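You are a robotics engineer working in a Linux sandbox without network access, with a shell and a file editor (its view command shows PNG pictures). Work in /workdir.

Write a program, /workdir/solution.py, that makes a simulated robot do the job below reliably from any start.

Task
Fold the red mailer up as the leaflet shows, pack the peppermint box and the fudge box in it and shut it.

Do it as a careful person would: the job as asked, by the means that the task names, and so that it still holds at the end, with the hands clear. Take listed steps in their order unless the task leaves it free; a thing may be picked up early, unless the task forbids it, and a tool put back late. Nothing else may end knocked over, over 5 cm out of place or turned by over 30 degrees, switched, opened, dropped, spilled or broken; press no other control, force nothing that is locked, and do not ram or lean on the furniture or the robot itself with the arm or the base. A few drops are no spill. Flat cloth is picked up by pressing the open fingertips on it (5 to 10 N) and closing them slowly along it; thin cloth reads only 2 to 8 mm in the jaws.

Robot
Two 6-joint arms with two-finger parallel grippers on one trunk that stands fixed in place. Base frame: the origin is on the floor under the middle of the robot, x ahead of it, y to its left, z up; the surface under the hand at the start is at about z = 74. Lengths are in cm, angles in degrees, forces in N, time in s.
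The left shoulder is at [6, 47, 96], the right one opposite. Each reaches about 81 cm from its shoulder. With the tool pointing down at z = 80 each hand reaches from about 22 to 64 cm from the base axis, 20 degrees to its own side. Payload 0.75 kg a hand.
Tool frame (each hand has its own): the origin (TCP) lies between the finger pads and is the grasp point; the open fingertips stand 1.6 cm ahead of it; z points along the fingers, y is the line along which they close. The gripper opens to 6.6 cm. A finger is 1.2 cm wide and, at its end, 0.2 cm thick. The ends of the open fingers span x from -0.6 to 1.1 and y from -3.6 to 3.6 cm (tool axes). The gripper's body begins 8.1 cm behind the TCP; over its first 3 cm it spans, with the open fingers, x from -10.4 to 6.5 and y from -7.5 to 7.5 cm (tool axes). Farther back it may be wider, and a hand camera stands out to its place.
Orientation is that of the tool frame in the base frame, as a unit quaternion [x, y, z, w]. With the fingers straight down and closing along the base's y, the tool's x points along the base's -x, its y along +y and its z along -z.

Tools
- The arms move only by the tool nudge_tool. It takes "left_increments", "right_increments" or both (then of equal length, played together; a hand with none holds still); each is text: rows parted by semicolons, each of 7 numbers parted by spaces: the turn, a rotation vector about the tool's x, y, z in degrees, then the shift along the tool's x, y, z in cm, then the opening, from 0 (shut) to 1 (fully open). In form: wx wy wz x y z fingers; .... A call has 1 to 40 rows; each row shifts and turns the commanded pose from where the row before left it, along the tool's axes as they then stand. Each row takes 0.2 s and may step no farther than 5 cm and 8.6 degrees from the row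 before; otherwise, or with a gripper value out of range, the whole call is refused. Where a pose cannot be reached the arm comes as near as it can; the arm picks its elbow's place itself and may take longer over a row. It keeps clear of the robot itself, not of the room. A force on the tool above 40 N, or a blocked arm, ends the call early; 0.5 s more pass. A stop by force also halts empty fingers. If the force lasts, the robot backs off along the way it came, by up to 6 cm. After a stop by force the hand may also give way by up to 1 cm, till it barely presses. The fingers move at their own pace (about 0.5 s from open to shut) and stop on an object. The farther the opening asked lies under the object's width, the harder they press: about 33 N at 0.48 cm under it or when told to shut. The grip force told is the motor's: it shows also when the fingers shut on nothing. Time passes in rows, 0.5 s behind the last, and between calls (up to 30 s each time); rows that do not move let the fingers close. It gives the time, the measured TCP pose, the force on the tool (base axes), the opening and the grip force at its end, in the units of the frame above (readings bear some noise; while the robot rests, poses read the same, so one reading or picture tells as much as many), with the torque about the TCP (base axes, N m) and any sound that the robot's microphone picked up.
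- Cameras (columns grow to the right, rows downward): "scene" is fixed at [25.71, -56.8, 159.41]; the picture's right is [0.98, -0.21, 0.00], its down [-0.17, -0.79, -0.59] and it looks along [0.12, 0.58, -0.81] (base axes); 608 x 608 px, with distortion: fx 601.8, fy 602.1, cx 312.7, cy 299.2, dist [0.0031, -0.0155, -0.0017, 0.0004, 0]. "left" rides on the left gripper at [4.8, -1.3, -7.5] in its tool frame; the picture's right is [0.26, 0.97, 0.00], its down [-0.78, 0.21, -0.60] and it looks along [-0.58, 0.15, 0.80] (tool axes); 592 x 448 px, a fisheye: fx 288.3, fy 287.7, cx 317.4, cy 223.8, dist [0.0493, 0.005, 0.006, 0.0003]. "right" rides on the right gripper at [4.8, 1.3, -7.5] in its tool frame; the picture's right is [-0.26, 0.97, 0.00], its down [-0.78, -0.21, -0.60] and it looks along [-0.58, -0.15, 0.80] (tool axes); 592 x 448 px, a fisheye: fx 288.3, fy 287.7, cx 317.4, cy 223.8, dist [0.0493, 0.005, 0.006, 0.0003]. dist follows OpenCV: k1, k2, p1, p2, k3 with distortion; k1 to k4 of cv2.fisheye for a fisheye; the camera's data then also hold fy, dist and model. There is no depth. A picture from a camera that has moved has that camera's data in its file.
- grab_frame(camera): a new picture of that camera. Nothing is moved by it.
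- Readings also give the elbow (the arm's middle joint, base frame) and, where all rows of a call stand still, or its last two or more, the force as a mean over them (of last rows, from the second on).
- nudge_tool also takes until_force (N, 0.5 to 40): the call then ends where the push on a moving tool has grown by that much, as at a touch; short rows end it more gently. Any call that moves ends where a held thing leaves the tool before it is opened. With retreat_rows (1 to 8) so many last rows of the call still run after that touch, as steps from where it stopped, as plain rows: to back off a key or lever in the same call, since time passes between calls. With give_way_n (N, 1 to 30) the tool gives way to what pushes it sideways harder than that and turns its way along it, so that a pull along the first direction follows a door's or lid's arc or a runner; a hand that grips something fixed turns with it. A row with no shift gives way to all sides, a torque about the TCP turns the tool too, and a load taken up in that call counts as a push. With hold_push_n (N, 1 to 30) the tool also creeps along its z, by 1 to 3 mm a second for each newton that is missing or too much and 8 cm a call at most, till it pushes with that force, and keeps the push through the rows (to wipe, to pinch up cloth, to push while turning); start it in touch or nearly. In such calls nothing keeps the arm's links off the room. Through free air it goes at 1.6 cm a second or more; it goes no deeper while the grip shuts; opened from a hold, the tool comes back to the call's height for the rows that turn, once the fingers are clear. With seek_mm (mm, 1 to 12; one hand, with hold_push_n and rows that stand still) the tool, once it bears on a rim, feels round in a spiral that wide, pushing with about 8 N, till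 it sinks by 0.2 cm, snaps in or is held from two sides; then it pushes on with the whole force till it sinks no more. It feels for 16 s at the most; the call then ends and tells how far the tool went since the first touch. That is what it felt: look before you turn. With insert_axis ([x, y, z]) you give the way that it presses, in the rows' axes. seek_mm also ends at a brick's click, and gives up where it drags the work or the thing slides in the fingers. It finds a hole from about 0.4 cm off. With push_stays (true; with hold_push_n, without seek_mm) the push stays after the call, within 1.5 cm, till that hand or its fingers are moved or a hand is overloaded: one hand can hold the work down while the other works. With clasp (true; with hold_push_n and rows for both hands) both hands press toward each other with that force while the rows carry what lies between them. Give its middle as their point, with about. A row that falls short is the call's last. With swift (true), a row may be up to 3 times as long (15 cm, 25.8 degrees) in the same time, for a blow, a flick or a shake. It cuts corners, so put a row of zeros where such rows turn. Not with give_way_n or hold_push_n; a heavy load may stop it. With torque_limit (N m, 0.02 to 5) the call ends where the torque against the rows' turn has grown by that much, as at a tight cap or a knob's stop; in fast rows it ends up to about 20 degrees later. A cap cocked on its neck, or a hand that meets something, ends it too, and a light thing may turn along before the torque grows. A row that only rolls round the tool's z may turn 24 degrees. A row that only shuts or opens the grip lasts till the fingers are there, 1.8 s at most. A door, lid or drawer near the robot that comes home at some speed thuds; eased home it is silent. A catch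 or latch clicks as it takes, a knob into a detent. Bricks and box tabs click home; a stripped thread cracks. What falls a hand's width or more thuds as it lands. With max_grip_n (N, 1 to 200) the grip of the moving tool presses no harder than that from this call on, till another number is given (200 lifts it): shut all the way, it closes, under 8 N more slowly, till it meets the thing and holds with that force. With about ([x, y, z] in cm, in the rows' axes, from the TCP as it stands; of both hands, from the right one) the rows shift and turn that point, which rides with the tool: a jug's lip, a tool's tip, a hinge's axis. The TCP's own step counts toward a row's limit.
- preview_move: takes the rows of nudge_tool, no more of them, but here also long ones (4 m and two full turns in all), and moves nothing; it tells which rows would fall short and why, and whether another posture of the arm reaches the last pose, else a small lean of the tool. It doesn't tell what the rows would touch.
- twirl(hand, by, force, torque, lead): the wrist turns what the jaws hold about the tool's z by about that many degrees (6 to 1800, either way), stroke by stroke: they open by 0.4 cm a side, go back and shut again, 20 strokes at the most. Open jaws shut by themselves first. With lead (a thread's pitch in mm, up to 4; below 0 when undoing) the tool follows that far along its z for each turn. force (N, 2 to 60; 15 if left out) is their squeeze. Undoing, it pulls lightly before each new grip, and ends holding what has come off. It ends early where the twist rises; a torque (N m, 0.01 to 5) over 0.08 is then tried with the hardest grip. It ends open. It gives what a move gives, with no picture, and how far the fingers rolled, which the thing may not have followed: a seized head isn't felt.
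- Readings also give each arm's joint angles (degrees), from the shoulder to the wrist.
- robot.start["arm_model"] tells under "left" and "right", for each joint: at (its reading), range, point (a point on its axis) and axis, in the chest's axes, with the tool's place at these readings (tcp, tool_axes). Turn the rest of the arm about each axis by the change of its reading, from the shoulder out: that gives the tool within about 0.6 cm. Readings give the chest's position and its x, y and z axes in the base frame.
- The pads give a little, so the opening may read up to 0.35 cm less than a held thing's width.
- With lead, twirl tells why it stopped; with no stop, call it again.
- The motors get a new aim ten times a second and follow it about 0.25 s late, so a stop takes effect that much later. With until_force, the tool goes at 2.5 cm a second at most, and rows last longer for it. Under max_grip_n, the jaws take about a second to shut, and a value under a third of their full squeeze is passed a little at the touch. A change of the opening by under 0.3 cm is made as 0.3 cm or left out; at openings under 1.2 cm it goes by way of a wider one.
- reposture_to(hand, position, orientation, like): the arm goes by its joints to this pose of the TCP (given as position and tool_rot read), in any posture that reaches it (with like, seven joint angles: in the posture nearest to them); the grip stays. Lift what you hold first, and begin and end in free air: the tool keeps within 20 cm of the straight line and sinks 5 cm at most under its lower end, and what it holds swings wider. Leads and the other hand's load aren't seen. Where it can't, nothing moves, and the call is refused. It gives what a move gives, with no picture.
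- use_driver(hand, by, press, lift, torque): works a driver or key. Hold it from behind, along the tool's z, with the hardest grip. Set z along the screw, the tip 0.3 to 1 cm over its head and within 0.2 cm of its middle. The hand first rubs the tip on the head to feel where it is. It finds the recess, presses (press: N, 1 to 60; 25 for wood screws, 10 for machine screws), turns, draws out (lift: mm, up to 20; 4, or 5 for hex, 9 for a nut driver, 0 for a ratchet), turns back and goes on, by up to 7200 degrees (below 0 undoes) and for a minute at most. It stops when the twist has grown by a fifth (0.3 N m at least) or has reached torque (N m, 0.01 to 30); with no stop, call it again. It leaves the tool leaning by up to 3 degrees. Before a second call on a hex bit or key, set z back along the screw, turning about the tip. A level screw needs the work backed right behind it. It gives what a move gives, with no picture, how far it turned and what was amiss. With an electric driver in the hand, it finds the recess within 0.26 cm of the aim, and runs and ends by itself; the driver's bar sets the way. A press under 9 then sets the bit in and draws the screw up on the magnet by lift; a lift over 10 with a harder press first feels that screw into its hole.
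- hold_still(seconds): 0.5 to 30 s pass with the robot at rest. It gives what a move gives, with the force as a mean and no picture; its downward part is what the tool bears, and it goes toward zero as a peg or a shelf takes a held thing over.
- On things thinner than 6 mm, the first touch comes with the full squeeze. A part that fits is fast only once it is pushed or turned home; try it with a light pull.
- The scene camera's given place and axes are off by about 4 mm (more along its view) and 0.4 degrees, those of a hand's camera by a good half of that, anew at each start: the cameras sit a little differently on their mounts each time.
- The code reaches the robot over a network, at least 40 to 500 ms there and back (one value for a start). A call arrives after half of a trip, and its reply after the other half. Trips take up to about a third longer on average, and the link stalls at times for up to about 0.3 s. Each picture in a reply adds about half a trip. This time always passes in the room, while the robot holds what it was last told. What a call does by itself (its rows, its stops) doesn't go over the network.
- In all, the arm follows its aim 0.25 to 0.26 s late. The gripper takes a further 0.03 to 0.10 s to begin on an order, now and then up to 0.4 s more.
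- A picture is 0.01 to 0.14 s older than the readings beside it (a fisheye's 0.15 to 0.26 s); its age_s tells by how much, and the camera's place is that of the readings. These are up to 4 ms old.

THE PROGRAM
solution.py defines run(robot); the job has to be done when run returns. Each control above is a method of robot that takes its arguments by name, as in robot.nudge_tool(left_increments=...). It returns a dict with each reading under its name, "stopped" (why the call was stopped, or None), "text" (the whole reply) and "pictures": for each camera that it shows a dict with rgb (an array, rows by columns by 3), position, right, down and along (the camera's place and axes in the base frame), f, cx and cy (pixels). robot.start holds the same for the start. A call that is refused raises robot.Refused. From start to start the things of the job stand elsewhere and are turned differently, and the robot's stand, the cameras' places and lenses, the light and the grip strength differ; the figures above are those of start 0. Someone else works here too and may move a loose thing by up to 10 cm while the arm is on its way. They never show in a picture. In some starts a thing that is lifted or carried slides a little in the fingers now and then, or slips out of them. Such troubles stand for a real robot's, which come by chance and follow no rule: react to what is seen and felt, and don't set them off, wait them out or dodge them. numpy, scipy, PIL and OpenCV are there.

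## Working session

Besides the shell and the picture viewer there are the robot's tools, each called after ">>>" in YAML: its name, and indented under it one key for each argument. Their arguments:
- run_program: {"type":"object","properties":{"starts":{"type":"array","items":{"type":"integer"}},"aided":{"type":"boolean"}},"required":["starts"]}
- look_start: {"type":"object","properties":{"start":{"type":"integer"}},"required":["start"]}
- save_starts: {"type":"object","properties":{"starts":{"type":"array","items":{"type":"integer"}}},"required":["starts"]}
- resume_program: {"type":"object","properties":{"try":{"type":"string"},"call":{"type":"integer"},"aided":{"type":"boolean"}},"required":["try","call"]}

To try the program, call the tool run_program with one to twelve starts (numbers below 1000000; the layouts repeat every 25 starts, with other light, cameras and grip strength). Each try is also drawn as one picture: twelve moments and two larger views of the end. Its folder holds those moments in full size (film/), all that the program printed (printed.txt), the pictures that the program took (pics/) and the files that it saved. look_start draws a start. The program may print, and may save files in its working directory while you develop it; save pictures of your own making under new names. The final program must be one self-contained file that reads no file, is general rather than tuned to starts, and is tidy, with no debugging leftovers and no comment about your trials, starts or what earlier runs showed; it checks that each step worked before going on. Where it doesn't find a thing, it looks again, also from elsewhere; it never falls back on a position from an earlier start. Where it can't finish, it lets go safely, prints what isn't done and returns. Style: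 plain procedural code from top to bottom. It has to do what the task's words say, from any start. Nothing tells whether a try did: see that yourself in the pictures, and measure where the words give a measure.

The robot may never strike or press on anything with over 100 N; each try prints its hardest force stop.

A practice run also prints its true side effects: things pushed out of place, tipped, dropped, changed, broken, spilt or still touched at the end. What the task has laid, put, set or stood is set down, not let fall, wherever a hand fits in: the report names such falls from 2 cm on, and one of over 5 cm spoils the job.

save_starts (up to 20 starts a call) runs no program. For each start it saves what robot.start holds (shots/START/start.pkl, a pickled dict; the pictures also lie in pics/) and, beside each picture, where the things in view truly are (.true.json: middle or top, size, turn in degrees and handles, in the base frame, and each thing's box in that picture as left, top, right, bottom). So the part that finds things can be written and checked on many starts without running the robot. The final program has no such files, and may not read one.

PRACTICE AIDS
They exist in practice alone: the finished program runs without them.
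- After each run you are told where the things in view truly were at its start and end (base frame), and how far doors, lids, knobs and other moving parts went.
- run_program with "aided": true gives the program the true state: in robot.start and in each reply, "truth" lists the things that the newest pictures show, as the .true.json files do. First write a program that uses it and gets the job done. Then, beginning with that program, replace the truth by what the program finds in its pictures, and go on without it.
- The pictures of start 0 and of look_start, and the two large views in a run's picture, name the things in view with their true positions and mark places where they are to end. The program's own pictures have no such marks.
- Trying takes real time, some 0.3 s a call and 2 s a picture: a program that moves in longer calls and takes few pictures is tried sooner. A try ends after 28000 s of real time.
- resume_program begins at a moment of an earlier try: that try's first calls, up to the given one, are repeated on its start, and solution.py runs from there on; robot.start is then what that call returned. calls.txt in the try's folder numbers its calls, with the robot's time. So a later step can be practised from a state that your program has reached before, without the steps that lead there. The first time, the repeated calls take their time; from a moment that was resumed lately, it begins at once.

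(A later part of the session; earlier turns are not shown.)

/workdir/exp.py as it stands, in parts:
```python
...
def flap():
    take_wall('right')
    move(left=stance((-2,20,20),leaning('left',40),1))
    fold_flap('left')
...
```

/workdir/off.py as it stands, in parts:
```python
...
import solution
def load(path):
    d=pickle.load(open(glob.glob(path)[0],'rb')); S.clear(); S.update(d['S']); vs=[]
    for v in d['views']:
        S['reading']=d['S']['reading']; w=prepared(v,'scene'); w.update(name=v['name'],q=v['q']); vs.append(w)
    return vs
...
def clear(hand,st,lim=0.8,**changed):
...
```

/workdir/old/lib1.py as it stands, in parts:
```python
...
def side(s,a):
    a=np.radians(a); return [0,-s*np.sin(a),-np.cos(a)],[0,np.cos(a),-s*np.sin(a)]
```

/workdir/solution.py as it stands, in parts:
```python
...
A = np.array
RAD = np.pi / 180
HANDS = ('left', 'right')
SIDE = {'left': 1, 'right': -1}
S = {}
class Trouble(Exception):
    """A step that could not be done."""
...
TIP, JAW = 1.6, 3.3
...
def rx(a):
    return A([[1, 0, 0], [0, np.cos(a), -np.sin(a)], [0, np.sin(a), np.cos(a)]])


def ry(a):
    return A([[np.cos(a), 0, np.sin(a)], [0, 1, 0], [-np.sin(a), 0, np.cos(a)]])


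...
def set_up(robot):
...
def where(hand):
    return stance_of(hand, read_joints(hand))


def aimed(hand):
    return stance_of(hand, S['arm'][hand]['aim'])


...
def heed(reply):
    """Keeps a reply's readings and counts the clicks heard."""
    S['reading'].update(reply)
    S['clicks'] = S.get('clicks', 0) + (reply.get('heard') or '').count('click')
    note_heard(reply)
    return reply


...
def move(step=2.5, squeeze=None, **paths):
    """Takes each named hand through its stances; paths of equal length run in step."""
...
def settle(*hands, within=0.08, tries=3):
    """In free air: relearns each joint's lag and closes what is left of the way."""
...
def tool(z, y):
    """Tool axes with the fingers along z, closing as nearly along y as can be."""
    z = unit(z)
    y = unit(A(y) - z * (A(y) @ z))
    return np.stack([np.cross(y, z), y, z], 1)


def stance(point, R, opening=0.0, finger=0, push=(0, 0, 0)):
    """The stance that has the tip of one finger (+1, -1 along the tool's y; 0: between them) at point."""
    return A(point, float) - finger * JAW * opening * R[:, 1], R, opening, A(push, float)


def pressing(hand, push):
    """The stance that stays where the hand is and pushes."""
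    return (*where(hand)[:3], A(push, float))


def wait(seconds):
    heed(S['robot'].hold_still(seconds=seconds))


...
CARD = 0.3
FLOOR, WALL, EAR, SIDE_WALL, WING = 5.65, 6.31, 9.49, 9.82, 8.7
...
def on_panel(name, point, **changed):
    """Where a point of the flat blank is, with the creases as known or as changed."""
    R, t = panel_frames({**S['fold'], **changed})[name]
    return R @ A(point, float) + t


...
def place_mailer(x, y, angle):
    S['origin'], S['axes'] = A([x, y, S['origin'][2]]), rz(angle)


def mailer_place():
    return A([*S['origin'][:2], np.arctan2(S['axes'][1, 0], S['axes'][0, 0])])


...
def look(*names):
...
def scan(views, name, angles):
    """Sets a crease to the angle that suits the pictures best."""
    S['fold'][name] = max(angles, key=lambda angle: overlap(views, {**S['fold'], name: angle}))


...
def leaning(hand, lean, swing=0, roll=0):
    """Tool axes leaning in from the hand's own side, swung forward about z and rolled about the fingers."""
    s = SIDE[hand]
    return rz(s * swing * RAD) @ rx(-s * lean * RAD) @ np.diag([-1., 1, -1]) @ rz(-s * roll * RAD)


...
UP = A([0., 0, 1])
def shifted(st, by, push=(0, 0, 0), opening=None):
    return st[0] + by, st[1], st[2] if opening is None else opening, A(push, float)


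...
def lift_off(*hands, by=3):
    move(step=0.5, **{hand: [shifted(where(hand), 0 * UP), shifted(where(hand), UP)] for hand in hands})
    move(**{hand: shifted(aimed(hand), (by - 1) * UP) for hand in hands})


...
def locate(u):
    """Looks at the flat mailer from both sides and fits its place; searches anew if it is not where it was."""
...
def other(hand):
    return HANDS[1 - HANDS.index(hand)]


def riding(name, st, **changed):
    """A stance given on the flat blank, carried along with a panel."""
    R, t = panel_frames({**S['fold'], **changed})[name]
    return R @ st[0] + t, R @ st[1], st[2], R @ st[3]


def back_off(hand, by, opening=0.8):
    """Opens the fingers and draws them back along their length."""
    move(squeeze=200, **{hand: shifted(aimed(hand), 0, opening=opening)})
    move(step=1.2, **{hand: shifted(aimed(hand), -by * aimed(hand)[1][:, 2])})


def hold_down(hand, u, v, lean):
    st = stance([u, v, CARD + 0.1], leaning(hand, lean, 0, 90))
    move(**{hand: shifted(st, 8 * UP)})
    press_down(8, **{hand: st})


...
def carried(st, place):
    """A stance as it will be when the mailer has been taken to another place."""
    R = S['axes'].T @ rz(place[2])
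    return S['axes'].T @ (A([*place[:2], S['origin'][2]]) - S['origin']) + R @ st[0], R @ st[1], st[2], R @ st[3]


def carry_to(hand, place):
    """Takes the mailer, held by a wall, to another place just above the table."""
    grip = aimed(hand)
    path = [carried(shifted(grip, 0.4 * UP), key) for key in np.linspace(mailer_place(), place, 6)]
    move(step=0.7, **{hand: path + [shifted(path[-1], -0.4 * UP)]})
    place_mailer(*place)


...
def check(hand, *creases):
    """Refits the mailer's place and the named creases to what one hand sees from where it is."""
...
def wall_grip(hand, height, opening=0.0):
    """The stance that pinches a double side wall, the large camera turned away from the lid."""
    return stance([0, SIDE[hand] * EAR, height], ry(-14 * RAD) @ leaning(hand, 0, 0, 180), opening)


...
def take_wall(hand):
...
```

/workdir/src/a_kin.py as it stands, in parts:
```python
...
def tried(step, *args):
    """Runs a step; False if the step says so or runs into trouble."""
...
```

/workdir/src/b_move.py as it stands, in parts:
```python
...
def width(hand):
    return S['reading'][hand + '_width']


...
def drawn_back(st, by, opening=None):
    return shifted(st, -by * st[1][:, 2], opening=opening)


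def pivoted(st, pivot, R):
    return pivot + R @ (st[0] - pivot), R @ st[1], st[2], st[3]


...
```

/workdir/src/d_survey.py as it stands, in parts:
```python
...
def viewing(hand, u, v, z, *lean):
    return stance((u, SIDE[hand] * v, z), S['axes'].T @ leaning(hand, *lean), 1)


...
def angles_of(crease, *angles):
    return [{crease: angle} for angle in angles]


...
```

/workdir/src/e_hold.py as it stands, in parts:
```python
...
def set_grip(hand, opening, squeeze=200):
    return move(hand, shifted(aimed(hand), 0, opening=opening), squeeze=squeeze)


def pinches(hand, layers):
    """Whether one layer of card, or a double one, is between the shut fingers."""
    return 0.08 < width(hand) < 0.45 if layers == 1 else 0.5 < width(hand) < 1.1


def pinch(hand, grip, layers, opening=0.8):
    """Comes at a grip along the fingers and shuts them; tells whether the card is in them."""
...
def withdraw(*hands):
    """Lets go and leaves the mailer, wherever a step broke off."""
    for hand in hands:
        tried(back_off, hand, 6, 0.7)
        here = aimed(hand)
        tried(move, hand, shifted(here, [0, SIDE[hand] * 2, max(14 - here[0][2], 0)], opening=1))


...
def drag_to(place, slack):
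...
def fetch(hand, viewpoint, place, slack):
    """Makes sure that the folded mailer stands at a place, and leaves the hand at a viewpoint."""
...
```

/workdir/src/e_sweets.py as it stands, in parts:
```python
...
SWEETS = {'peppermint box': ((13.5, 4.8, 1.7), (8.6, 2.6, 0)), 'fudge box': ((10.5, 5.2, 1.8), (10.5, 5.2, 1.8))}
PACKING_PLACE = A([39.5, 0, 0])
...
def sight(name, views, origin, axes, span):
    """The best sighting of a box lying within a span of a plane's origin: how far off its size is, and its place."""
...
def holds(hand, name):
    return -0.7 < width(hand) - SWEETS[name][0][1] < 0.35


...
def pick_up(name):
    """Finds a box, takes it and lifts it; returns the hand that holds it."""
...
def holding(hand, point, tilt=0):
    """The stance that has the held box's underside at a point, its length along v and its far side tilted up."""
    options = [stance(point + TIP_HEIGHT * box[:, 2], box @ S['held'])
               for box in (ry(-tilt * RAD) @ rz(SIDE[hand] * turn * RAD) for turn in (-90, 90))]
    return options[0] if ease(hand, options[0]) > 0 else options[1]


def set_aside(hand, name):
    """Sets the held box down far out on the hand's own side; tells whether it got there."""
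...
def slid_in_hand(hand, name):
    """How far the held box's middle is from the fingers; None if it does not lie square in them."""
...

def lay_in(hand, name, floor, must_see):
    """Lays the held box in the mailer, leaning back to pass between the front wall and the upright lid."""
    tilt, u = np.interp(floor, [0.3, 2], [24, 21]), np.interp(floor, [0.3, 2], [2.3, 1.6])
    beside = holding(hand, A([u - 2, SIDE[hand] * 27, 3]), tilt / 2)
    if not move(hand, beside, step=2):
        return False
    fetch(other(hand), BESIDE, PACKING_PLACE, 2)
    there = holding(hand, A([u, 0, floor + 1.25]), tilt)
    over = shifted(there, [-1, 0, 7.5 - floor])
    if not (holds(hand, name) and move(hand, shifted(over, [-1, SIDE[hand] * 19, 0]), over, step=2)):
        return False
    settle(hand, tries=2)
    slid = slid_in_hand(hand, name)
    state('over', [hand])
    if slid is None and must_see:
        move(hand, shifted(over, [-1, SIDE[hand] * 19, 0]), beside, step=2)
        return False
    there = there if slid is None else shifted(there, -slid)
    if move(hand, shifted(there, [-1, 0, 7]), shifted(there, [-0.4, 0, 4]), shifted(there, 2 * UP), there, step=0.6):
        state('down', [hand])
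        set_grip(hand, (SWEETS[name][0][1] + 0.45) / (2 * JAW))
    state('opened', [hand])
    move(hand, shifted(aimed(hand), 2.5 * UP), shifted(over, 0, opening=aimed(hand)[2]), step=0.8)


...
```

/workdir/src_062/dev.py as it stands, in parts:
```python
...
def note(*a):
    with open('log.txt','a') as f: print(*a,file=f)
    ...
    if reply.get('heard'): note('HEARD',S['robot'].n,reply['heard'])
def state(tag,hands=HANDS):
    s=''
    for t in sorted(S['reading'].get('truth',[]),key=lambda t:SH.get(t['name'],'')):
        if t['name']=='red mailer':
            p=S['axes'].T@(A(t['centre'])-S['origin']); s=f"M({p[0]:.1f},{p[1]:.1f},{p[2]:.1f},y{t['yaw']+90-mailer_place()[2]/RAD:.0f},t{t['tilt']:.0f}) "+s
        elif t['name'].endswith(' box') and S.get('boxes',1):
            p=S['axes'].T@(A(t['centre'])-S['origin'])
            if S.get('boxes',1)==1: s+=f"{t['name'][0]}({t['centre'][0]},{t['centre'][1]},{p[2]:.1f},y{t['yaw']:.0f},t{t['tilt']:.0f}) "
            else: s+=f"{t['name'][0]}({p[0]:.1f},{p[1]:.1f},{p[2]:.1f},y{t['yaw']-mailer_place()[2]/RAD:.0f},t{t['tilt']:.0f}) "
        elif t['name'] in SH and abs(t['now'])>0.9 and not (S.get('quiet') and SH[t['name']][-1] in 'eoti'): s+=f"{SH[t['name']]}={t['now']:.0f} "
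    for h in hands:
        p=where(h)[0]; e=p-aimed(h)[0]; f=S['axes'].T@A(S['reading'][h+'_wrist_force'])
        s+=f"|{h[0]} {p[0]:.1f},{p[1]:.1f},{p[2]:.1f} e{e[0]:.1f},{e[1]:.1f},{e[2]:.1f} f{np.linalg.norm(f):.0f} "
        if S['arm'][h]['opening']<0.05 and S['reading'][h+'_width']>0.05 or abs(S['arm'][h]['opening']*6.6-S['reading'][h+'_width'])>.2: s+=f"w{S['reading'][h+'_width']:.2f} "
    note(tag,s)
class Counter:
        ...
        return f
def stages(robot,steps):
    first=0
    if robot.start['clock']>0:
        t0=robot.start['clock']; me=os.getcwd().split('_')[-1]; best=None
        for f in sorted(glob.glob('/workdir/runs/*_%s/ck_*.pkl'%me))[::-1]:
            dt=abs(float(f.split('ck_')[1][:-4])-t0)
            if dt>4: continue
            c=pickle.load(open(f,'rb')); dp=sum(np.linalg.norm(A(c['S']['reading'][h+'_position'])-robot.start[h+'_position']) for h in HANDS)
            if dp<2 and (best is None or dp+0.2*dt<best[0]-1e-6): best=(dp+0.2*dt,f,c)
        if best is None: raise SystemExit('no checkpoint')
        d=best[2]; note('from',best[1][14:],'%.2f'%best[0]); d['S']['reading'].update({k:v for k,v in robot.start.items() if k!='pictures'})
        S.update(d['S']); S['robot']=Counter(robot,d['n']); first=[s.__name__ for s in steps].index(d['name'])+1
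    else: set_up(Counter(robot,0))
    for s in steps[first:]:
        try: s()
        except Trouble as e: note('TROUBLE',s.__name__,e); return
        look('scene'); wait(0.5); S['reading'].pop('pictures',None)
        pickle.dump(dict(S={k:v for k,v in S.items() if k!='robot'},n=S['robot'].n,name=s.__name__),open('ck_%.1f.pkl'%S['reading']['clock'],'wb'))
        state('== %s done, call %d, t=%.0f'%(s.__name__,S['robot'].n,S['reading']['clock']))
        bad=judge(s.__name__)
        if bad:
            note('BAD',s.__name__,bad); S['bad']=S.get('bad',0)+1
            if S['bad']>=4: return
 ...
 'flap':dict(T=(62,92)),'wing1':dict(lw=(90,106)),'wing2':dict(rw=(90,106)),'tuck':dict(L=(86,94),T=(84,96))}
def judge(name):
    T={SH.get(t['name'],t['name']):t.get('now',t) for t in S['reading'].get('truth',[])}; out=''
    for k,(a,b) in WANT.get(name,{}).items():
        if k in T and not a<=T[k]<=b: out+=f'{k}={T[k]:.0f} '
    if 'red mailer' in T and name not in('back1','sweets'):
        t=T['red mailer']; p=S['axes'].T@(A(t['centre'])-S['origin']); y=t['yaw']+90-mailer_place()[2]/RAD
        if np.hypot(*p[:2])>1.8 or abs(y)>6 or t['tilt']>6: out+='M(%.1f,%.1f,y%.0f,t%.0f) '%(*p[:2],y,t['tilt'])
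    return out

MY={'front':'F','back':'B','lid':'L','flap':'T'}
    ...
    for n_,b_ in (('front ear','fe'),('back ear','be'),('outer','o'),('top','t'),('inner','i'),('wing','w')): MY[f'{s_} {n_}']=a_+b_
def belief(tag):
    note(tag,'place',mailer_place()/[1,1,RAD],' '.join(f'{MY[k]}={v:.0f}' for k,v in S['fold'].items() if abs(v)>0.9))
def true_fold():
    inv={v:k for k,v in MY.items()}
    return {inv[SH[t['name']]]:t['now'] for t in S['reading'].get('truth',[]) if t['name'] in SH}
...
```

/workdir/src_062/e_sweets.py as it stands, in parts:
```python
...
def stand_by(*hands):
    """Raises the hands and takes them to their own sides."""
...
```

```bash
cd /workdir && python3 - <<'E'
p='src/e_sweets.py'; s=open(p).read()
old=s[s.index('def lay_in('):]
new='''def lay_in(hand, name, floor, only_if_square):
    """Lays the held box in the mailer, leaning back to pass between the front wall and the upright lid."""
    tilt, u = np.interp(floor, [0.3, 2], [24, 21]), np.interp(floor, [0.3, 2], [2.3, 1.6])
    if not move(hand, holding(hand, A([u - 2, SIDE[hand] * 27, 3]), tilt / 2), step=2):
        return
    fetch(other(hand), BESIDE, PACKING_PLACE, 2)
    there = holding(hand, A([u, 0, floor + 1.25]), tilt)
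    over = shifted(there, [-1, 0, 7.7 - floor])
    if not (holds(hand, name) and move(hand, shifted(over, [-1, SIDE[hand] * 19, 0]), over, step=2)):
        return
    settle(hand, tries=2)
    slid = slid_in_hand(hand, name)
    state('over', [hand])
    if slid is not None:
        there, over = shifted(there, -slid), shifted(over, -slid)
    elif only_if_square:
        return
    if move(hand, over, shifted(there, [-0.4, 0, 3.5]), shifted(there, 2 * UP), there, step=0.6):
        state('down', [hand])
        set_grip(hand, (SWEETS[name][0][1] + 0.45) / (2 * JAW))
    state('opened', [hand])
    move(hand, shifted(aimed(hand), 2.5 * UP), shifted(over, 0, opening=aimed(hand)[2]), step=0.8)


def take_back(hand, name):
    """Carries a box that could not be laid in out over the side wall and sets it down."""
    here = aimed(hand)
    if abs(here[0][1]) < 20:
        above = shifted(here, [-0.5, 0, 9.5 - here[0][2]])
        move(hand, above, shifted(above, [-1, SIDE[hand] * 20 - here[0][1], 0]), step=2)
    set_aside(hand, name)


def is_packed(hand, name, floor):
    views = locate([hand], OVER_FRONT, ('lid',))
    miss, seen = sight(name, views, S['origin'] + floor * UP, S['axes'], (5, 8))
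    note('packed', '%.2f' % miss, seen)
    stand_by(*HANDS)
    return miss < 1


def pack(name, floor):
    """Packs a box on a floor of some height: the mailer's own, or the box under it."""
    for attempt in range(6):
        hand = pick_up(name)
        tried(lay_in, hand, name, floor, attempt < 2)
        if aimed(hand)[2] == 0 and holds(hand, name):
            take_back(hand, name)
        elif is_packed(hand, name, floor):
            return
        note('RETRY pack')
    raise Trouble('the %s could not be packed' % name)


'''
open(p,'w').write(s.replace(old,new))
E
cat > src/f_fold.py <<'E'
# ---------------------------------------------------------------- the back ears
FLAT_PLACE = A([31.2, -4, -2 * RAD])


def lift_ear(hand):
    """Bends a flat back ear up: one fingertip, set on the table, closes onto the cut edge and carries it up."""
    outward, R = A([0., SIDE[hand], 0]), leaning(hand, 7)
    outside = stance((8.3, SIDE[hand] * 15.5, 0), R, 1, SIDE[hand])
    move(hand, shifted(outside, 8 * UP), shifted(outside, 1.5 * UP))
    settle(hand, tries=1)
    move(hand, shifted(outside, 0.6 * UP), step=0.3)
    move(hand, shifted(outside, -0.2 * UP), step=0.1)
    set_grip(hand, 0, squeeze=15)
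    state('closed', [hand])
    start, opening = where(hand)[0], max(width(hand) / (2 * JAW) - 0.2, 0.1)
    S['arm'][hand]['opening'] = opening
    ways = [np.cos(a) * outward + np.sin(a) * UP for a in np.linspace(4, 48, 12) * RAD]
    move(hand, *[(start + 5.38 * (way - outward), R, opening, -8 * way) for way in ways], step=0.16, squeeze=7)
    state('arc', [hand])
    set_grip(hand, 1)
    move(hand, shifted(aimed(hand), 2.7 * outward), step=1)


def lay_ear_over(hand):
    """Goes under a lifted back ear and lays it right over, so that it springs back to upright."""
    s, ear = SIDE[hand], hand + ' back ear'

    def at(angle, reach=3.9):
        point = on_panel(ear, (8.3, s * (EAR + reach), 0), **{ear: angle})
        return stance(point, leaning(hand, np.interp(angle, [50, 130], [45, 25])), 0.6, s)
    hold_down(other(hand), 8.3, -s * 3, 22)
    if S['fold'][ear] < 15:
        lift_ear(hand)
    move(hand, at(22, 8), at(7, 7))
    move(hand, at(9, 5), at(18, 4.2), *map(at, np.linspace(30, 174, 17)), step=0.6)
    state('pushed')
    wait(3)
    move(hand, *map(at, np.linspace(174, 75, 10)), step=0.8)
    move(hand, drawn_back(aimed(hand), 9))
    lift_off(other(hand), by=12)


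def fold_back_ear(hand):
    ear = hand + ' back ear'
    for attempt in range(5):
        drag_to(FLAT_PLACE, 2.5)
        if not tried(lay_ear_over, hand):
            withdraw(*HANDS)
        locate(HANDS, OVER_BLANK, (), angles_of(ear, 0, 10, 20, 35, 55, 100))
        if S['fold'][ear] == 100:
            return
        note('RETRY', ear, S['fold'][ear])
    raise Trouble('the %s does not fold' % ear)


def lay_out():
    """Slides the blank to where both hands can work on it."""
    locate(HANDS, OVER_BLANK)
    drag_to(FLAT_PLACE, 1)


# ---------------------------------------------------------------- the front wall
def ear_grip(hand, angle, lag):
    """The stance that pinches a folded back ear with the back wall at an angle; the hand leans by that less lag."""
    ear = hand + ' back ear'
    point = on_panel(ear, (8.7, SIDE[hand] * (EAR + 2.7), CARD / 2), back=angle, floor=0, **{ear: 90})
    return stance(point, ry((lag - angle) * RAD) @ leaning(hand, 0))


def swing_back_wall(hand, start, end, lag):
    move(hand, *[ear_grip(hand, angle, lag) for angle in np.linspace(start, end, 19)], step=0.5)


def front_grip(hand, tip, angle):
    """The stance that pinches the front wall from its top edge, with the floor tipped up by some angle."""
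    s = SIDE[hand]
    R = tool([np.cos(4 * RAD), -s * np.sin(4 * RAD), 0], [0, 0, s])
    return riding('front', stance((-9.4, s * 1.4, CARD / 2), R), floor=tip, front=angle)


def front_approach(hand, tip, short, opening):
    """The hand short of the tipped, unfolded front wall, steep enough to clear the robot's platform."""
    point = on_panel('front', (-9.4 - short, SIDE[hand] * 1.4, CARD / 2), floor=tip, front=0)
    return stance(point, front_grip(hand, 63, 0)[1], opening)


def tip_up(hand):
    """Creases the back wall by its ear, then lays it down again, which tips floor and front wall off the table."""
    helper, start = other(hand), S['fold']['back']
    hold_down(helper, -4.5, SIDE[helper] * 3, 30)
    move(hand, drawn_back(ear_grip(hand, start, 30), 7, 0.8))
    if not pinch(hand, ear_grip(hand, start, 30), 1):
        return False
    swing_back_wall(hand, start, 85, 30)
    state('raised')
    wait(15)
    swing_back_wall(hand, 85, 46, 30)
    lift_off(helper, by=12)
    move(helper, front_approach(helper, 42, 7, 1))
    swing_back_wall(hand, 46, -2, 30)
    return pinches(hand, 1)


def take_front_wall(hand):
    for attempt in range(3):
        scan(look(hand), [{'floor': tip, 'back': tip} for tip in range(26, 58)])
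        tip = S['fold']['floor']
        state('tipped %d' % tip)
        move(hand, front_approach(hand, tip, 4, 0.75), front_approach(hand, tip, 0, 0.75), step=1.2)
        set_grip(hand, 0)
        state('pinched')
        if pinches(hand, 1):
            return True
        note('RETRY front pinch')
        set_grip(hand, 0.75)
        move(hand, front_approach(hand, 42, 7, 1), step=1.2)
    return False


def overfold_front_wall(hand):
    """Bends the front wall far over, so that it stays nearly upright, and holds the mailer by it."""
    helper, s, tip = other(hand), SIDE[hand], S['fold']['floor']
    set_grip(helper, 0.8)
    move(helper, shifted(aimed(helper), 6 * UP), shifted(aimed(helper), [0, -s * 16, 9]))
    settle(helper)

    def carry(*keys):
        steps = [key for a, b in zip(keys, keys[1:]) for key in np.linspace(a, b, 6)[1:]]
        move(hand, *[carried(front_grip(hand, *key[:2]), key[2:]) for key in steps], step=0.6)
        place_mailer(*keys[-1][2:])
        state('carried')
        if not pinches(hand, 1):
            raise Trouble('the front wall slipped out of the fingers')
    near, there = (30.5, s * 5, s * 8 * RAD), (36, s * 2, s * 10 * RAD)
    carry((tip - 4, 67 - tip, *mailer_place()), (25, 58, 32, *near[1:]), (8, 95, *near), (2, 125, *near),
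          (1, 147, *near))
    wait(30)
    carry((1, 147, *near), (2, 105, *near), (2, 100, *there), (0, 88, *there))
    S['fold'].update(floor=0, front=88, back=26)
    grip = shifted(aimed(hand), 0, -3 * UP)
    leaned = [pivoted(grip, drawn_back(grip, 0.8)[0], rx(-s * lean * RAD)) for lean in (0, 26, 23)]
    move(hand, *leaned, squeeze=8)
    move(hand, shifted(leaned[-1], 0, -UP), squeeze=200)


def fold_front_wall():
    for attempt in range(3):
        if tried(tip_up, 'right') and tried(take_front_wall, 'left'):
            return overfold_front_wall('left')
        note('RETRY tip up')
        withdraw(*HANDS)
        S['fold']['floor'] = 0
        locate(HANDS, OVER_BLANK, (), angles_of('back', *range(0, 50, 4)))
        drag_to(FLAT_PLACE, 2.5)
    raise Trouble('the front wall cannot be taken')


# ---------------------------------------------------------------- the front ears and the back wall
BACK_UPRIGHT = 88


def sweep_and_clamp(hand, path, point):
    """One finger of the open gripper sweeps a tab round; closing then clamps it against its wall, at a point."""
    move(hand, path[0], step=1.2)
    move(hand, *path[1:], step=0.6)
    state('swept')
    move(hand, stance(point, path[0][1]), step=0.4, squeeze=10)
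    set_grip(hand, 0)
    state('clamped')
    return pinches(hand, 2)


def ear_sweep(hand):
    return [stance((u, SIDE[hand] * v, 3), leaning(hand, 30, 0, 90), 0.75, -SIDE[hand])
            for u, v in ((-8.6, 12.6), (-6.3, 12.6), (-3.6, 12.2), (-2, 10.2), (-1.9, 8), (-2.6, 6.5))]


def clamp_front_ear(hand):
    s = SIDE[hand]
    for attempt in range(3):
        move(hand, shifted(ear_sweep(hand)[0], [3, s * 4, 10], opening=1))
        check(hand, ('front', 'back'))
        move(hand, shifted(ear_sweep(hand)[0], [0, s * 2, 4]))
        if tried(sweep_and_clamp, hand, ear_sweep(hand), (-5.45, s * 6.5, 3)):
            S['fold'][hand + ' front ear'] = 172
            return
        note('RETRY front ear')
        withdraw(hand)
    raise Trouble('the %s front ear does not fold' % hand)


def leave_front_ear(hand):
    move(hand, *ear_sweep(hand)[:2:-1], step=0.6)
    move(hand, shifted(aimed(hand), [0, SIDE[hand] * 5, 10], opening=1))
    S['fold'][hand + ' front ear'] = 100


def raise_back_wall(hand):
    """Pinches a back ear and turns the back wall upright by it."""
    for attempt in range(3):
        back = S['fold']['back']
        move(hand, drawn_back(ear_grip(hand, back, min(52, back + 15)), 8, 1))
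        check(hand, ('back', hand + ' back ear'), angles_of('back', *range(14, 90, 6)))
        back = S['fold']['back']
        if tried(pinch, hand, ear_grip(hand, back, 52), 1):
            swing_back_wall(hand, back, BACK_UPRIGHT, 52)
            move(hand, shifted(aimed(hand), -0.2 * UP), step=0.1)
            S['fold'].update({'back': BACK_UPRIGHT, hand + ' back ear': 90})
            state('back upright')
            return
        note('RETRY back ear')
        back_off(hand, 8)
    raise Trouble('the %s back ear cannot be taken' % hand)


def stand_back_wall(hand):
    """Folds the far front ear in, then holds the back wall just short of upright, clear of the side wall's top."""
    helper = other(hand)
    for attempt in range(3):
        clamp_front_ear(helper)
        back_off(hand, 7)
        raise_back_wall(hand)
        leave_front_ear(helper)
        check(helper, ('front', 'back', helper + ' front ear', helper + ' back ear'),
              angles_of('back', *range(46, 100, 6)))
        miss = BACK_UPRIGHT - S['fold']['back']
        if abs(miss) < 9 and pinches(hand, 1):
            if abs(miss) > 1.5:
                move(hand, pivoted(aimed(hand), A([FLOOR, 0, CARD / 2]), ry(-miss * RAD)), step=0.2)
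            S['fold']['back'] = BACK_UPRIGHT
            return
        note('RETRY back wall', miss)
        S['fold']['back'] = 40
    raise Trouble('the back wall does not stand')


# ---------------------------------------------------------------- the side walls
# Angles of the outer wall, the top strip and the inner wall in the shapes that a side wall rests in.
FLAT, LIFTED, STANDING, HALF_ROLLED, CLOSED = (0, 0, 0), (22, 2, 1), (48, 5, 3), (52, 36, 72), (90, 88, 92)


def side_creases(hand, shape):
    return {hand + ' ' + name: angle for name, angle in zip(('outer', 'top', 'inner'), shape)}


def on_side(hand, shape, u, reach):
    """A point on the outer face of an inner wall."""
    return on_panel(hand + ' inner', (u, SIDE[hand] * (16.8 + reach), 0), **side_creases(hand, shape))


def start_side(hand):
    """Goes under a side wall while the other hand tips the mailer, and bends it up until it stays standing."""
    s, helper = SIDE[hand], other(hand)

    def at(outer, bend, lean):
        R = ry(-np.interp(outer, [35, 88], [0, 22]) * RAD) @ leaning(hand, lean)
        return stance(on_side(hand, (outer, bend, bend), -2, 4.4), R, 0.6, s)
    under, grip = stance([-2, s * 22, 0.6], leaning(hand, 45), 0.6, s), aimed(helper)
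    path = [at(*key) for key in ((8, 4, 45), (20, 5, 45), (35, 7, 45), (55, 8, 40), (75, 9, 30), (88, 14, 20))]
    move(hand, shifted(under, [0, s * 4, 7]), shifted(under, [0, s * 3.5, 0.5]))
    move(helper, shifted(pivoted(grip, A([0, -s * SIDE_WALL, 0]), rx(s * 5 * RAD)), 0.2 * UP), step=0.3)
    try:
        settle(hand, tries=1)
        move(hand, shifted(under, [0, s * 2, 0]), under, path[0], step=0.6)
        state('under')
    finally:
        move(helper, grip, step=0.3)
    move(hand, *path[1:], step=0.6)
    state('pushed')
    wait(3)
    move(hand, *path[:1:-1], step=1)
    move(hand, shifted(aimed(hand), [0, s * 4, 7]))


def rolling(hand, shape, reach=4.8):
    """The stance of the open gripper with its inner finger on the inner wall."""
    return stance(on_side(hand, shape, 0, reach), wall_grip(hand, 0, 0, 14)[1], 1, SIDE[hand])


def roll_side(hand):
    """Pushes a standing side wall upright and rolls its inner wall over the ears."""
    first = shifted(rolling(hand, (42, 3, 3)), [0, SIDE[hand] * 2.5, 0])
    move(hand, shifted(first, 7 * UP), first)
    settle(hand, tries=2)
    shapes = (60, 7, 7), (75, 9, 9), (88, 15, 12), (89, 45, 12), (88, 70, 12), (88, 95, 12)
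    move(hand, *[rolling(hand, shape) for shape in shapes], step=0.6)
    close_side(hand)


def roll_side_again(hand):
    """Pushes a half rolled side wall upright with the outer finger, so that the inner one comes onto it."""
    s = SIDE[hand]
    R = ry(-14 * RAD) @ leaning(hand, 28, 0, 170)
    move(hand, stance((0, s * 19, 12), R, 1, -s), stance((0, s * 18, 4.5), R, 1, -s))
    settle(hand, tries=1)
    move(hand, stance((0, s * 10.6, 4.8), R, 1, -s), rolling(hand, (88, 95, 12)), step=0.5)
    close_side(hand)


def close_side(hand):
    """Draws the inner wall's foot across the floor, pinches the double wall and strokes its tabs into their slots."""
    s, R = SIDE[hand], wall_grip(hand, 0, 0, 14)[1]
    move(hand, *[rolling(hand, (88, 95, inner), reach) for inner, reach in ((30, 5.1), (48, 5.4), (62, 5.5))], step=0.6)
    state('rolled')
    for v, opening in ((9.38, 0.6), (9.04, 0.4), (9.03, 0.3), (9.02, 0.2), (9.2, 0.2)):
        move(hand, stance((0, s * v, 1.2), R, opening), step=0.25, squeeze=200)
    state('drawn')
    move(hand, stance((0, s * EAR, 1.2), R), step=0.25, squeeze=10)
    wait(1)
    state('pinched g%.0f' % S['reading'][hand + '_grip_force'])
    for force in (12, 17, 22, 24):
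        if S['clicks'] or where(hand)[0][2] < 0.6:
            break
        move(hand, pressing(hand, force), step=0.05, squeeze=10)
        wait(0.5)
        state('stroked %d' % S['clicks'])
    move(hand, pressing(hand, 0))
    v = where(hand)[0][1]
    set_grip(hand, 0.5)
    move(hand, stance((0.3, v, 9), R, 0.5), step=1)
    state('released')


def press_side(hand):
    """Presses on the top of a closed side wall, which takes its tabs home."""
    top = stance((-1, SIDE[hand] * 9.3, 6.7), ry(-22 * RAD) @ leaning(hand, 0, 0, 90))
    move(hand, shifted(top, 2.5 * UP))
    settle(hand, tries=2)
    move(hand, shifted(top, 0.8 * UP), step=0.6)
    move(hand, shifted(top, -0.1 * UP), step=0.15)
    for force in (10, 18):
        move(hand, pressing(hand, force), step=0.05)
        state('pressed %d' % S['clicks'])
    lift_off(hand)


def fold_side(hand):
    """Folds a side wall, step by step as it is seen to stand, until its tabs have clicked and are pressed home."""
    steps = {FLAT: start_side, LIFTED: start_side, STANDING: roll_side, HALF_ROLLED: roll_side_again,
             CLOSED: press_side}
    S['clicks'] = 0
    for attempt in range(10):
        move(hand, shifted(aimed(hand), max(13 - aimed(hand)[0][2], 0) * UP, opening=1), viewing(hand, *OVER_CORNER))
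        check(hand, (), [side_creases(hand, shape) for shape in steps])
        shape = tuple(S['fold'][name] for name in side_creases(hand, FLAT))
        state('seen %s' % (shape,))
        if not tried(steps[shape], hand):
            withdraw(hand)
        elif shape == CLOSED and S['clicks']:
            return
        if shape != FLAT:
            S['fold'].update({hand + ' front ear': 90, hand + ' back ear': 90})
    raise Trouble('the %s side wall does not lock' % hand)


def hand_over(hand):
    """Takes the mailer by the finished side wall, turns it for the other hand, and has that fold its front ear."""
    helper = other(hand)
    take_wall(hand, 0, 3, 14)
    back_off(helper, 7)
    move(helper, shifted(aimed(helper), [0, SIDE[helper] * 6, 6]))
    if not carry_to(hand, A([38, SIDE[hand] * 2, SIDE[hand] * 9 * RAD])):
        raise Trouble('the mailer slipped out of the fingers')
    S['fold'][helper + ' back ear'] = 95
    clamp_front_ear(helper)
    wait(3)
    leave_front_ear(helper)


def set_out_for_packing(hand):
    helper = other(hand)
    move(helper, shifted(aimed(helper), [0, SIDE[helper] * 8, 6]))
    carry_to(hand, PACKING_PLACE)
    back_off(hand, 9)
    stand_by(*HANDS)


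E
cat > src/g_shut.py <<'E'
# ---------------------------------------------------------------- the flap and the wings
def push_front_wall(hand):
    """Pushes the front wall upright, so that it will bear on the flap."""
    s = SIDE[hand]
    before = stance((-8, s * 3.5, 4.5), leaning(hand, 25, 0, 90), 0.75, -s)
    move(hand, shifted(before, [-0.5, s * 4, 8]), before)
    settle(hand, tries=1)
    move(hand, shifted(before, [2.1, 0, 0]), step=0.3)
    state('front pushed')
    move(hand, before, shifted(before, [0, s * 4, 8]))
    S['fold']['front'] = 90


def flap_grip(hand, angle):
    """The stance that pinches the tuck flap from the side."""
    s = SIDE[hand]
    R = tool((-np.sin(25 * RAD), -s * np.cos(25 * RAD), 0), (0, 0, s))
    return riding('flap', stance((26, s * 6.4, CARD / 2), R), flap=angle, lid=0)


def overfold_flap(hand):
    start = S['fold']['flap']
    if not pinch(hand, flap_grip(hand, start), 1):
        return False
    move(hand, *[flap_grip(hand, angle) for angle in np.linspace(start, 142, 25)[1:]], step=0.5)
    state('turned')
    wait(15)
    held = pinches(hand, 1)
    move(hand, *[flap_grip(hand, angle) for angle in np.linspace(142, 80, 9)[1:]], step=0.5)
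    return held


def fold_flap(hand):
    """While the other hand holds the mailer: squares the front wall, and bends the flap till it stays bent."""
    take_wall(other(hand))
    push_front_wall(hand)
    move(hand, stance((-2, SIDE[hand] * 20, 20), leaning(hand, 40), 1))
    for attempt in range(4):
        move(hand, drawn_back(flap_grip(hand, S['fold']['flap']), 9, 1))
        check(hand, ('lid', 'flap'), angles_of('flap', 0, 20, 40, 60, 78))
        if S['fold']['flap'] > 65:
            return
        if tried(overfold_flap, hand):
            S['fold']['flap'] = 78
        back_off(hand, 8, 0.6)
    raise Trouble('the flap does not fold')


def on_lid(hand, v):
    return on_panel('lid', (17.4, SIDE[hand] * v, CARD / 2))


def wing_sweep(hand):
    lid = on_lid(hand, 0)
    return [stance(lid + [u, SIDE[hand] * v, 0], leaning(hand, 58, 0, 90), 0.9, SIDE[hand])
            for u, v in ((2.9, 12.8), (0.2, 12.8), (-2.5, 12.2), (-4, 10), (-4.1, 7.5), (-3.2, 5.6))]


def hold_lid(hand):
    grip = stance(on_lid(hand, 6.8), leaning(hand, 58, 0, 90))
    for attempt in range(3):
        move(hand, shifted(drawn_back(grip, 13, 1), [-3, 0, 0]), drawn_back(grip, 11, 0.8))
        if tried(pinch, hand, grip, 1):
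            return
        note('RETRY lid')
        back_off(hand, 11)
        locate([hand], BESIDE, ('lid', 'flap'))
    raise Trouble('the lid cannot be taken')


def clamp_wing(hand):
    s, path = SIDE[hand], wing_sweep(hand)
    for attempt in range(3):
        move(hand, shifted(path[2], [0, s * 9, 4]), shifted(path[0], [0, s * 6, 3]))
        settle(hand)
        if tried(sweep_and_clamp, hand, path, on_lid(hand, 5.2) - [0.25, 0, 0]):
            return
        note('RETRY wing')
        back_off(hand, 10)
    raise Trouble('the %s wing does not fold' % hand)


def leave_wing(hand):
    move(hand, *wing_sweep(hand)[:2:-1], step=0.6)
    move(hand, shifted(aimed(hand), [0, SIDE[hand] * 8, 4]))
    S['fold'][hand + ' wing'] = 100


def fold_wings(hand):
    """Each wing is folded while the other hand steadies the lid."""
    helper = other(hand)
    back_off(helper, 8)
    move(helper, shifted(aimed(helper), [0, SIDE[helper] * 8, 2]))
    hold_lid(helper)
    clamp_wing(hand)
    back_off(helper, 10, 0.9)
    clamp_wing(helper)
    leave_wing(hand)
    leave_wing(helper)


# ---------------------------------------------------------------- shutting
SHUTTING_PLACE = A([37, 0, 0])


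def ridge_grip(hand, lid, flap=112, gap=3.5, press=0):
    """The stance with the front fingertip on the flap and the rear one behind the lid, either side of their crease."""
    R = ry(-max(lid - 25, -15) * RAD) @ leaning(hand, 25, 0, -90)
    point = on_panel('flap', (26.2, SIDE[hand] * 1.5, -0.1), lid=lid, flap=flap)
    return stance(point, R, gap / (2 * JAW), -SIDE[hand], -press * UP)


def tuck_in(hand):
    """Squeezes lid and flap together at their crease, swings the flap in behind the front wall and lets it go."""
    s, lid = SIDE[hand], max(S['fold']['lid'], 0)
    first = ridge_grip(hand, lid, S['fold']['flap'], 5.6)
    move(hand, shifted(first, [-4, s * 3, 6]), shifted(first, 3 * UP))
    move(hand, first, ridge_grip(hand, lid + 2, 95, 5), ridge_grip(hand, lid + 6, 105, 4.4, 2), step=0.5)
    move(hand, ridge_grip(hand, lid + 10, 110, 3.9, 3), step=0.3)
    swing = [shifted(ridge_grip(hand, angle), 0, -4 * UP, 0) for angle in np.linspace(lid + 10, 69, 17)]
    move(hand, swing[0], squeeze=10)
    state('squeezed')
    if not (1.8 < width(hand) < 4.2 and move(hand, *swing[1:], step=0.4)):
        return False
    state('swung')
    point, R = where(hand)[:2]
    rear = point + s * width(hand) / 2 * R[:, 1]
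    S['arm'][hand]['opening'] = width(hand) / (2 * JAW)

    def rear_finger(z, lean, opening, push):
        return stance([*rear[:2], z], ry(-lean * RAD) @ leaning(hand, 25, 0, -90), opening, s, -push * UP)
    move(hand, *[rear_finger(rear[2], *key, 2) for key in ((34, 0.58), (22, 0.7), (10, 0.8))], step=0.3, squeeze=200)
    state('opened')
    move(hand, rear_finger(6.7, 10, 0.8, 2), rear_finger(6.5, 10, 0.8, 8), step=0.2)
    state('pressed')
    wait(5)
    lift_off(hand, by=8)


def press_lid(hand):
    """Presses a nearly shut lid home."""
    st = stance((-3.5, 0, 6.6), leaning(hand, 20))
    move(hand, shifted(st, 7 * UP))
    move(hand, shifted(st, 2.5 * UP))
    move(hand, st, step=0.25)
    move(hand, pressing(hand, 10), step=0.05)
    wait(5)
    lift_off(hand, by=8)


def shut(hand):
    """Tucks the flap in and presses the lid down, until the lid is seen to stay shut."""
    helper = other(hand)
    fetch(hand, BESIDE, SHUTTING_PLACE, 1)
    ajar = [{'lid': lid, 'flap': 78} for lid in range(0, 60, 6)] + [{'lid': lid, 'flap': 90} for lid in range(63, 91, 3)]
    for attempt in range(6):
        locate([helper], BESIDE, ('lid',), ajar)
        state('lid seen %.0f' % S['fold']['lid'])
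        if S['fold']['lid'] > 86:
            return
        if not tried(tuck_in if S['fold']['lid'] < 58 else press_lid, hand):
            withdraw(hand)
        move(hand, viewing(hand, -4, 18, 18, 30))
    raise Trouble('the lid does not stay shut')


E
cat > src/h_run.py <<'E'
# ---------------------------------------------------------------- the job
STEPS = (('finding the mailer', survey),
         ('making room', clear_room),
         ('laying the blank out', lay_out),
         ('folding the left back ear', fold_back_ear, 'left'),
         ('folding the right back ear', fold_back_ear, 'right'),
         ('raising the front wall', fold_front_wall),
         ('raising the back wall', stand_back_wall, 'left'),
         ('locking the right side wall', fold_side, 'right'),
         ('folding the left front ear', hand_over, 'right'),
         ('locking the left side wall', fold_side, 'left'),
         ('setting the mailer out', set_out_for_packing, 'right'),
         ('packing the peppermint box', pack, 'peppermint box', CARD),
         ('packing the fudge box', pack, 'fudge box', CARD + SWEETS['peppermint box'][0][2]),
         ('folding the flap', fold_flap, 'left'),
         ('folding the wings', fold_wings, 'left'),
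         ('shutting the lid', shut, 'left'))


def let_go():
    """Sets down a box that is still held, lets go of the mailer and takes the hands clear."""
    for hand in HANDS:
        for name in SWEETS:
            if aimed(hand)[2] == 0 and holds(hand, name):
                tried(take_back, hand, name)
    withdraw(*HANDS)
    tried(stand_by, *HANDS)


def run(robot):
    set_up(robot)
    for number, (_, step, *args) in enumerate(STEPS):
        try:
            step(*args)
        except (Trouble, robot.Refused) as trouble:
            let_go()
            print('Stopped: %s. Not done: %s.' % (trouble, ', '.join(left[0] for left in STEPS[number:])))
            return
    tried(stand_by, *HANDS)
    print('The mailer is folded, packed and shut.')
E
python3 - <<'E'
p='/workdir/src/dev.py'; s=open(p).read()
s=s.replace("def state(tag,hands=HANDS):\n    s=''","def state(tag,hands=HANDS,grab=True):\n    s=''\n    if grab: heed(S['robot'].grab_frame(camera='scene'))")
old=s[s.index('def stages('):s.index('def judge(')]
new='''NAMES='survey sweets layout ear1 ear2 front back side1 ear4 side2 setout pack1 pack2 flap wings shut'.split()
def run(robot):
    first=0
    if robot.start['clock']>0:
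        t0=robot.start['clock']; me=os.getcwd().split('_')[-1]; best=None
        for f in sorted(glob.glob('/workdir/runs/*_%s/ck_*.pkl'%me))[::-1]:
            dt=abs(float(f.split('ck_')[1][:-4])-t0)
            if dt>4: continue
            c=pickle.load(open(f,'rb')); dp=sum(np.linalg.norm(A(c['S']['reading'][h+'_position'])-robot.start[h+'_position']) for h in HANDS)
            if dp<2 and (best is None or dp+0.2*dt<best[0]-1e-6): best=(dp+0.2*dt,f,c)
        if best is None: raise SystemExit('no checkpoint')
        d=best[2]; note('from',best[1][14:],'%.2f'%best[0]); d['S']['reading'].update({k:v for k,v in robot.start.items() if k!='pictures'})
        S.update(d['S']); S['robot']=Counter(robot,d['n']); S['bad']=0; first=NAMES.index(d['name'])+1
    else: set_up(Counter(robot,0))
    for name,(_,step,*args) in list(zip(NAMES,STEPS))[first:]:
        S['boxes']={'sweets':1,'pack1':2,'pack2':2,'shut':2}.get(name,0); S['quiet']=NAMES.index(name)>10
        try: step(*args)
        except Trouble as e:
            note('TROUBLE',name,e); state('at trouble'); let_go(); return
        look('scene'); wait(0.5); S['reading'].pop('pictures',None)
        pickle.dump(dict(S={k:v for k,v in S.items() if k!='robot'},n=S['robot'].n,name=name),open('ck_%.1f.pkl'%S['reading']['clock'],'wb'))
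        state('== %s done, call %d, t=%.0f'%(name,S['robot'].n,S['reading']['clock']),grab=False)
        bad=judge(name)
        if bad:
            note('BAD',name,bad); S['bad']=S.get('bad',0)+1
            if S['bad']>=3: return
        if name==STOP: return
    stand_by(*HANDS)
STOP=None
WANT={'ear1':dict(lbe=(84,110)),'ear2':dict(rbe=(84,110)),'front':dict(F=(82,96)),'back':dict(B=(85,90.5),rfe=(84,112)),
 'side1':dict(rt=(76,99),ri=(80,104)),'ear4':dict(lfe=(84,112),lbe=(84,112)),'side2':dict(lt=(76,99),li=(80,104)),
 'flap':dict(T=(62,92),F=(87,92)),'wings':dict(lw=(90,106),rw=(90,106)),'shut':dict(L=(86,94),T=(84,96))}
'''
s=s.replace(old,new).replace("name not in('back1','sweets')","name not in('sweets','setout')")
s=s.replace("def belief(tag):\n","def belief(tag):\n    state('   true',[],False) if 0 else None\n")
s=s.replace("    state('   true',[],False) if 0 else None\n    note(tag,'place',mailer_place()/[1,1,RAD],' '.join(f'{MY[k]}={v:.0f}' for k,v in S['fold'].items() if abs(v)>0.9))",
"    tf=true_fold(); m=[t for t in S['reading'].get('truth',[]) if t['name']=='red mailer']\n    e=''\n    if m: p=S['axes'].T@(A(m[0]['centre'])-S['origin']); e='M(%.1f,%.1f,y%.0f)'%(*p[:2],m[0]['yaw']+90-mailer_place()[2]/RAD)\n    note(tag,np.round(mailer_place()/[1,1,RAD],1),e,' '.join(f'{MY[k]}={v:.0f}/{tf.get(k,np.nan):.0f}' for k,v in S['fold'].items() if k in MY and (k in('front','back','lid','flap') and abs(v)>0.9 or abs(v-tf.get(k,v))>12)))")
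open(p,'w').write(s)
E
echo "" > exp.py; ./mk.sh exp.py && python3 -m pyflakes solution.py 2>/dev/null | head; sed -i 's/^def load(path):/def load(path):/' off.py; awk 'length>120{print FILENAME": "FNR}' src/[a-z]_*.py
```

```text
src/g_shut.py: 155
```

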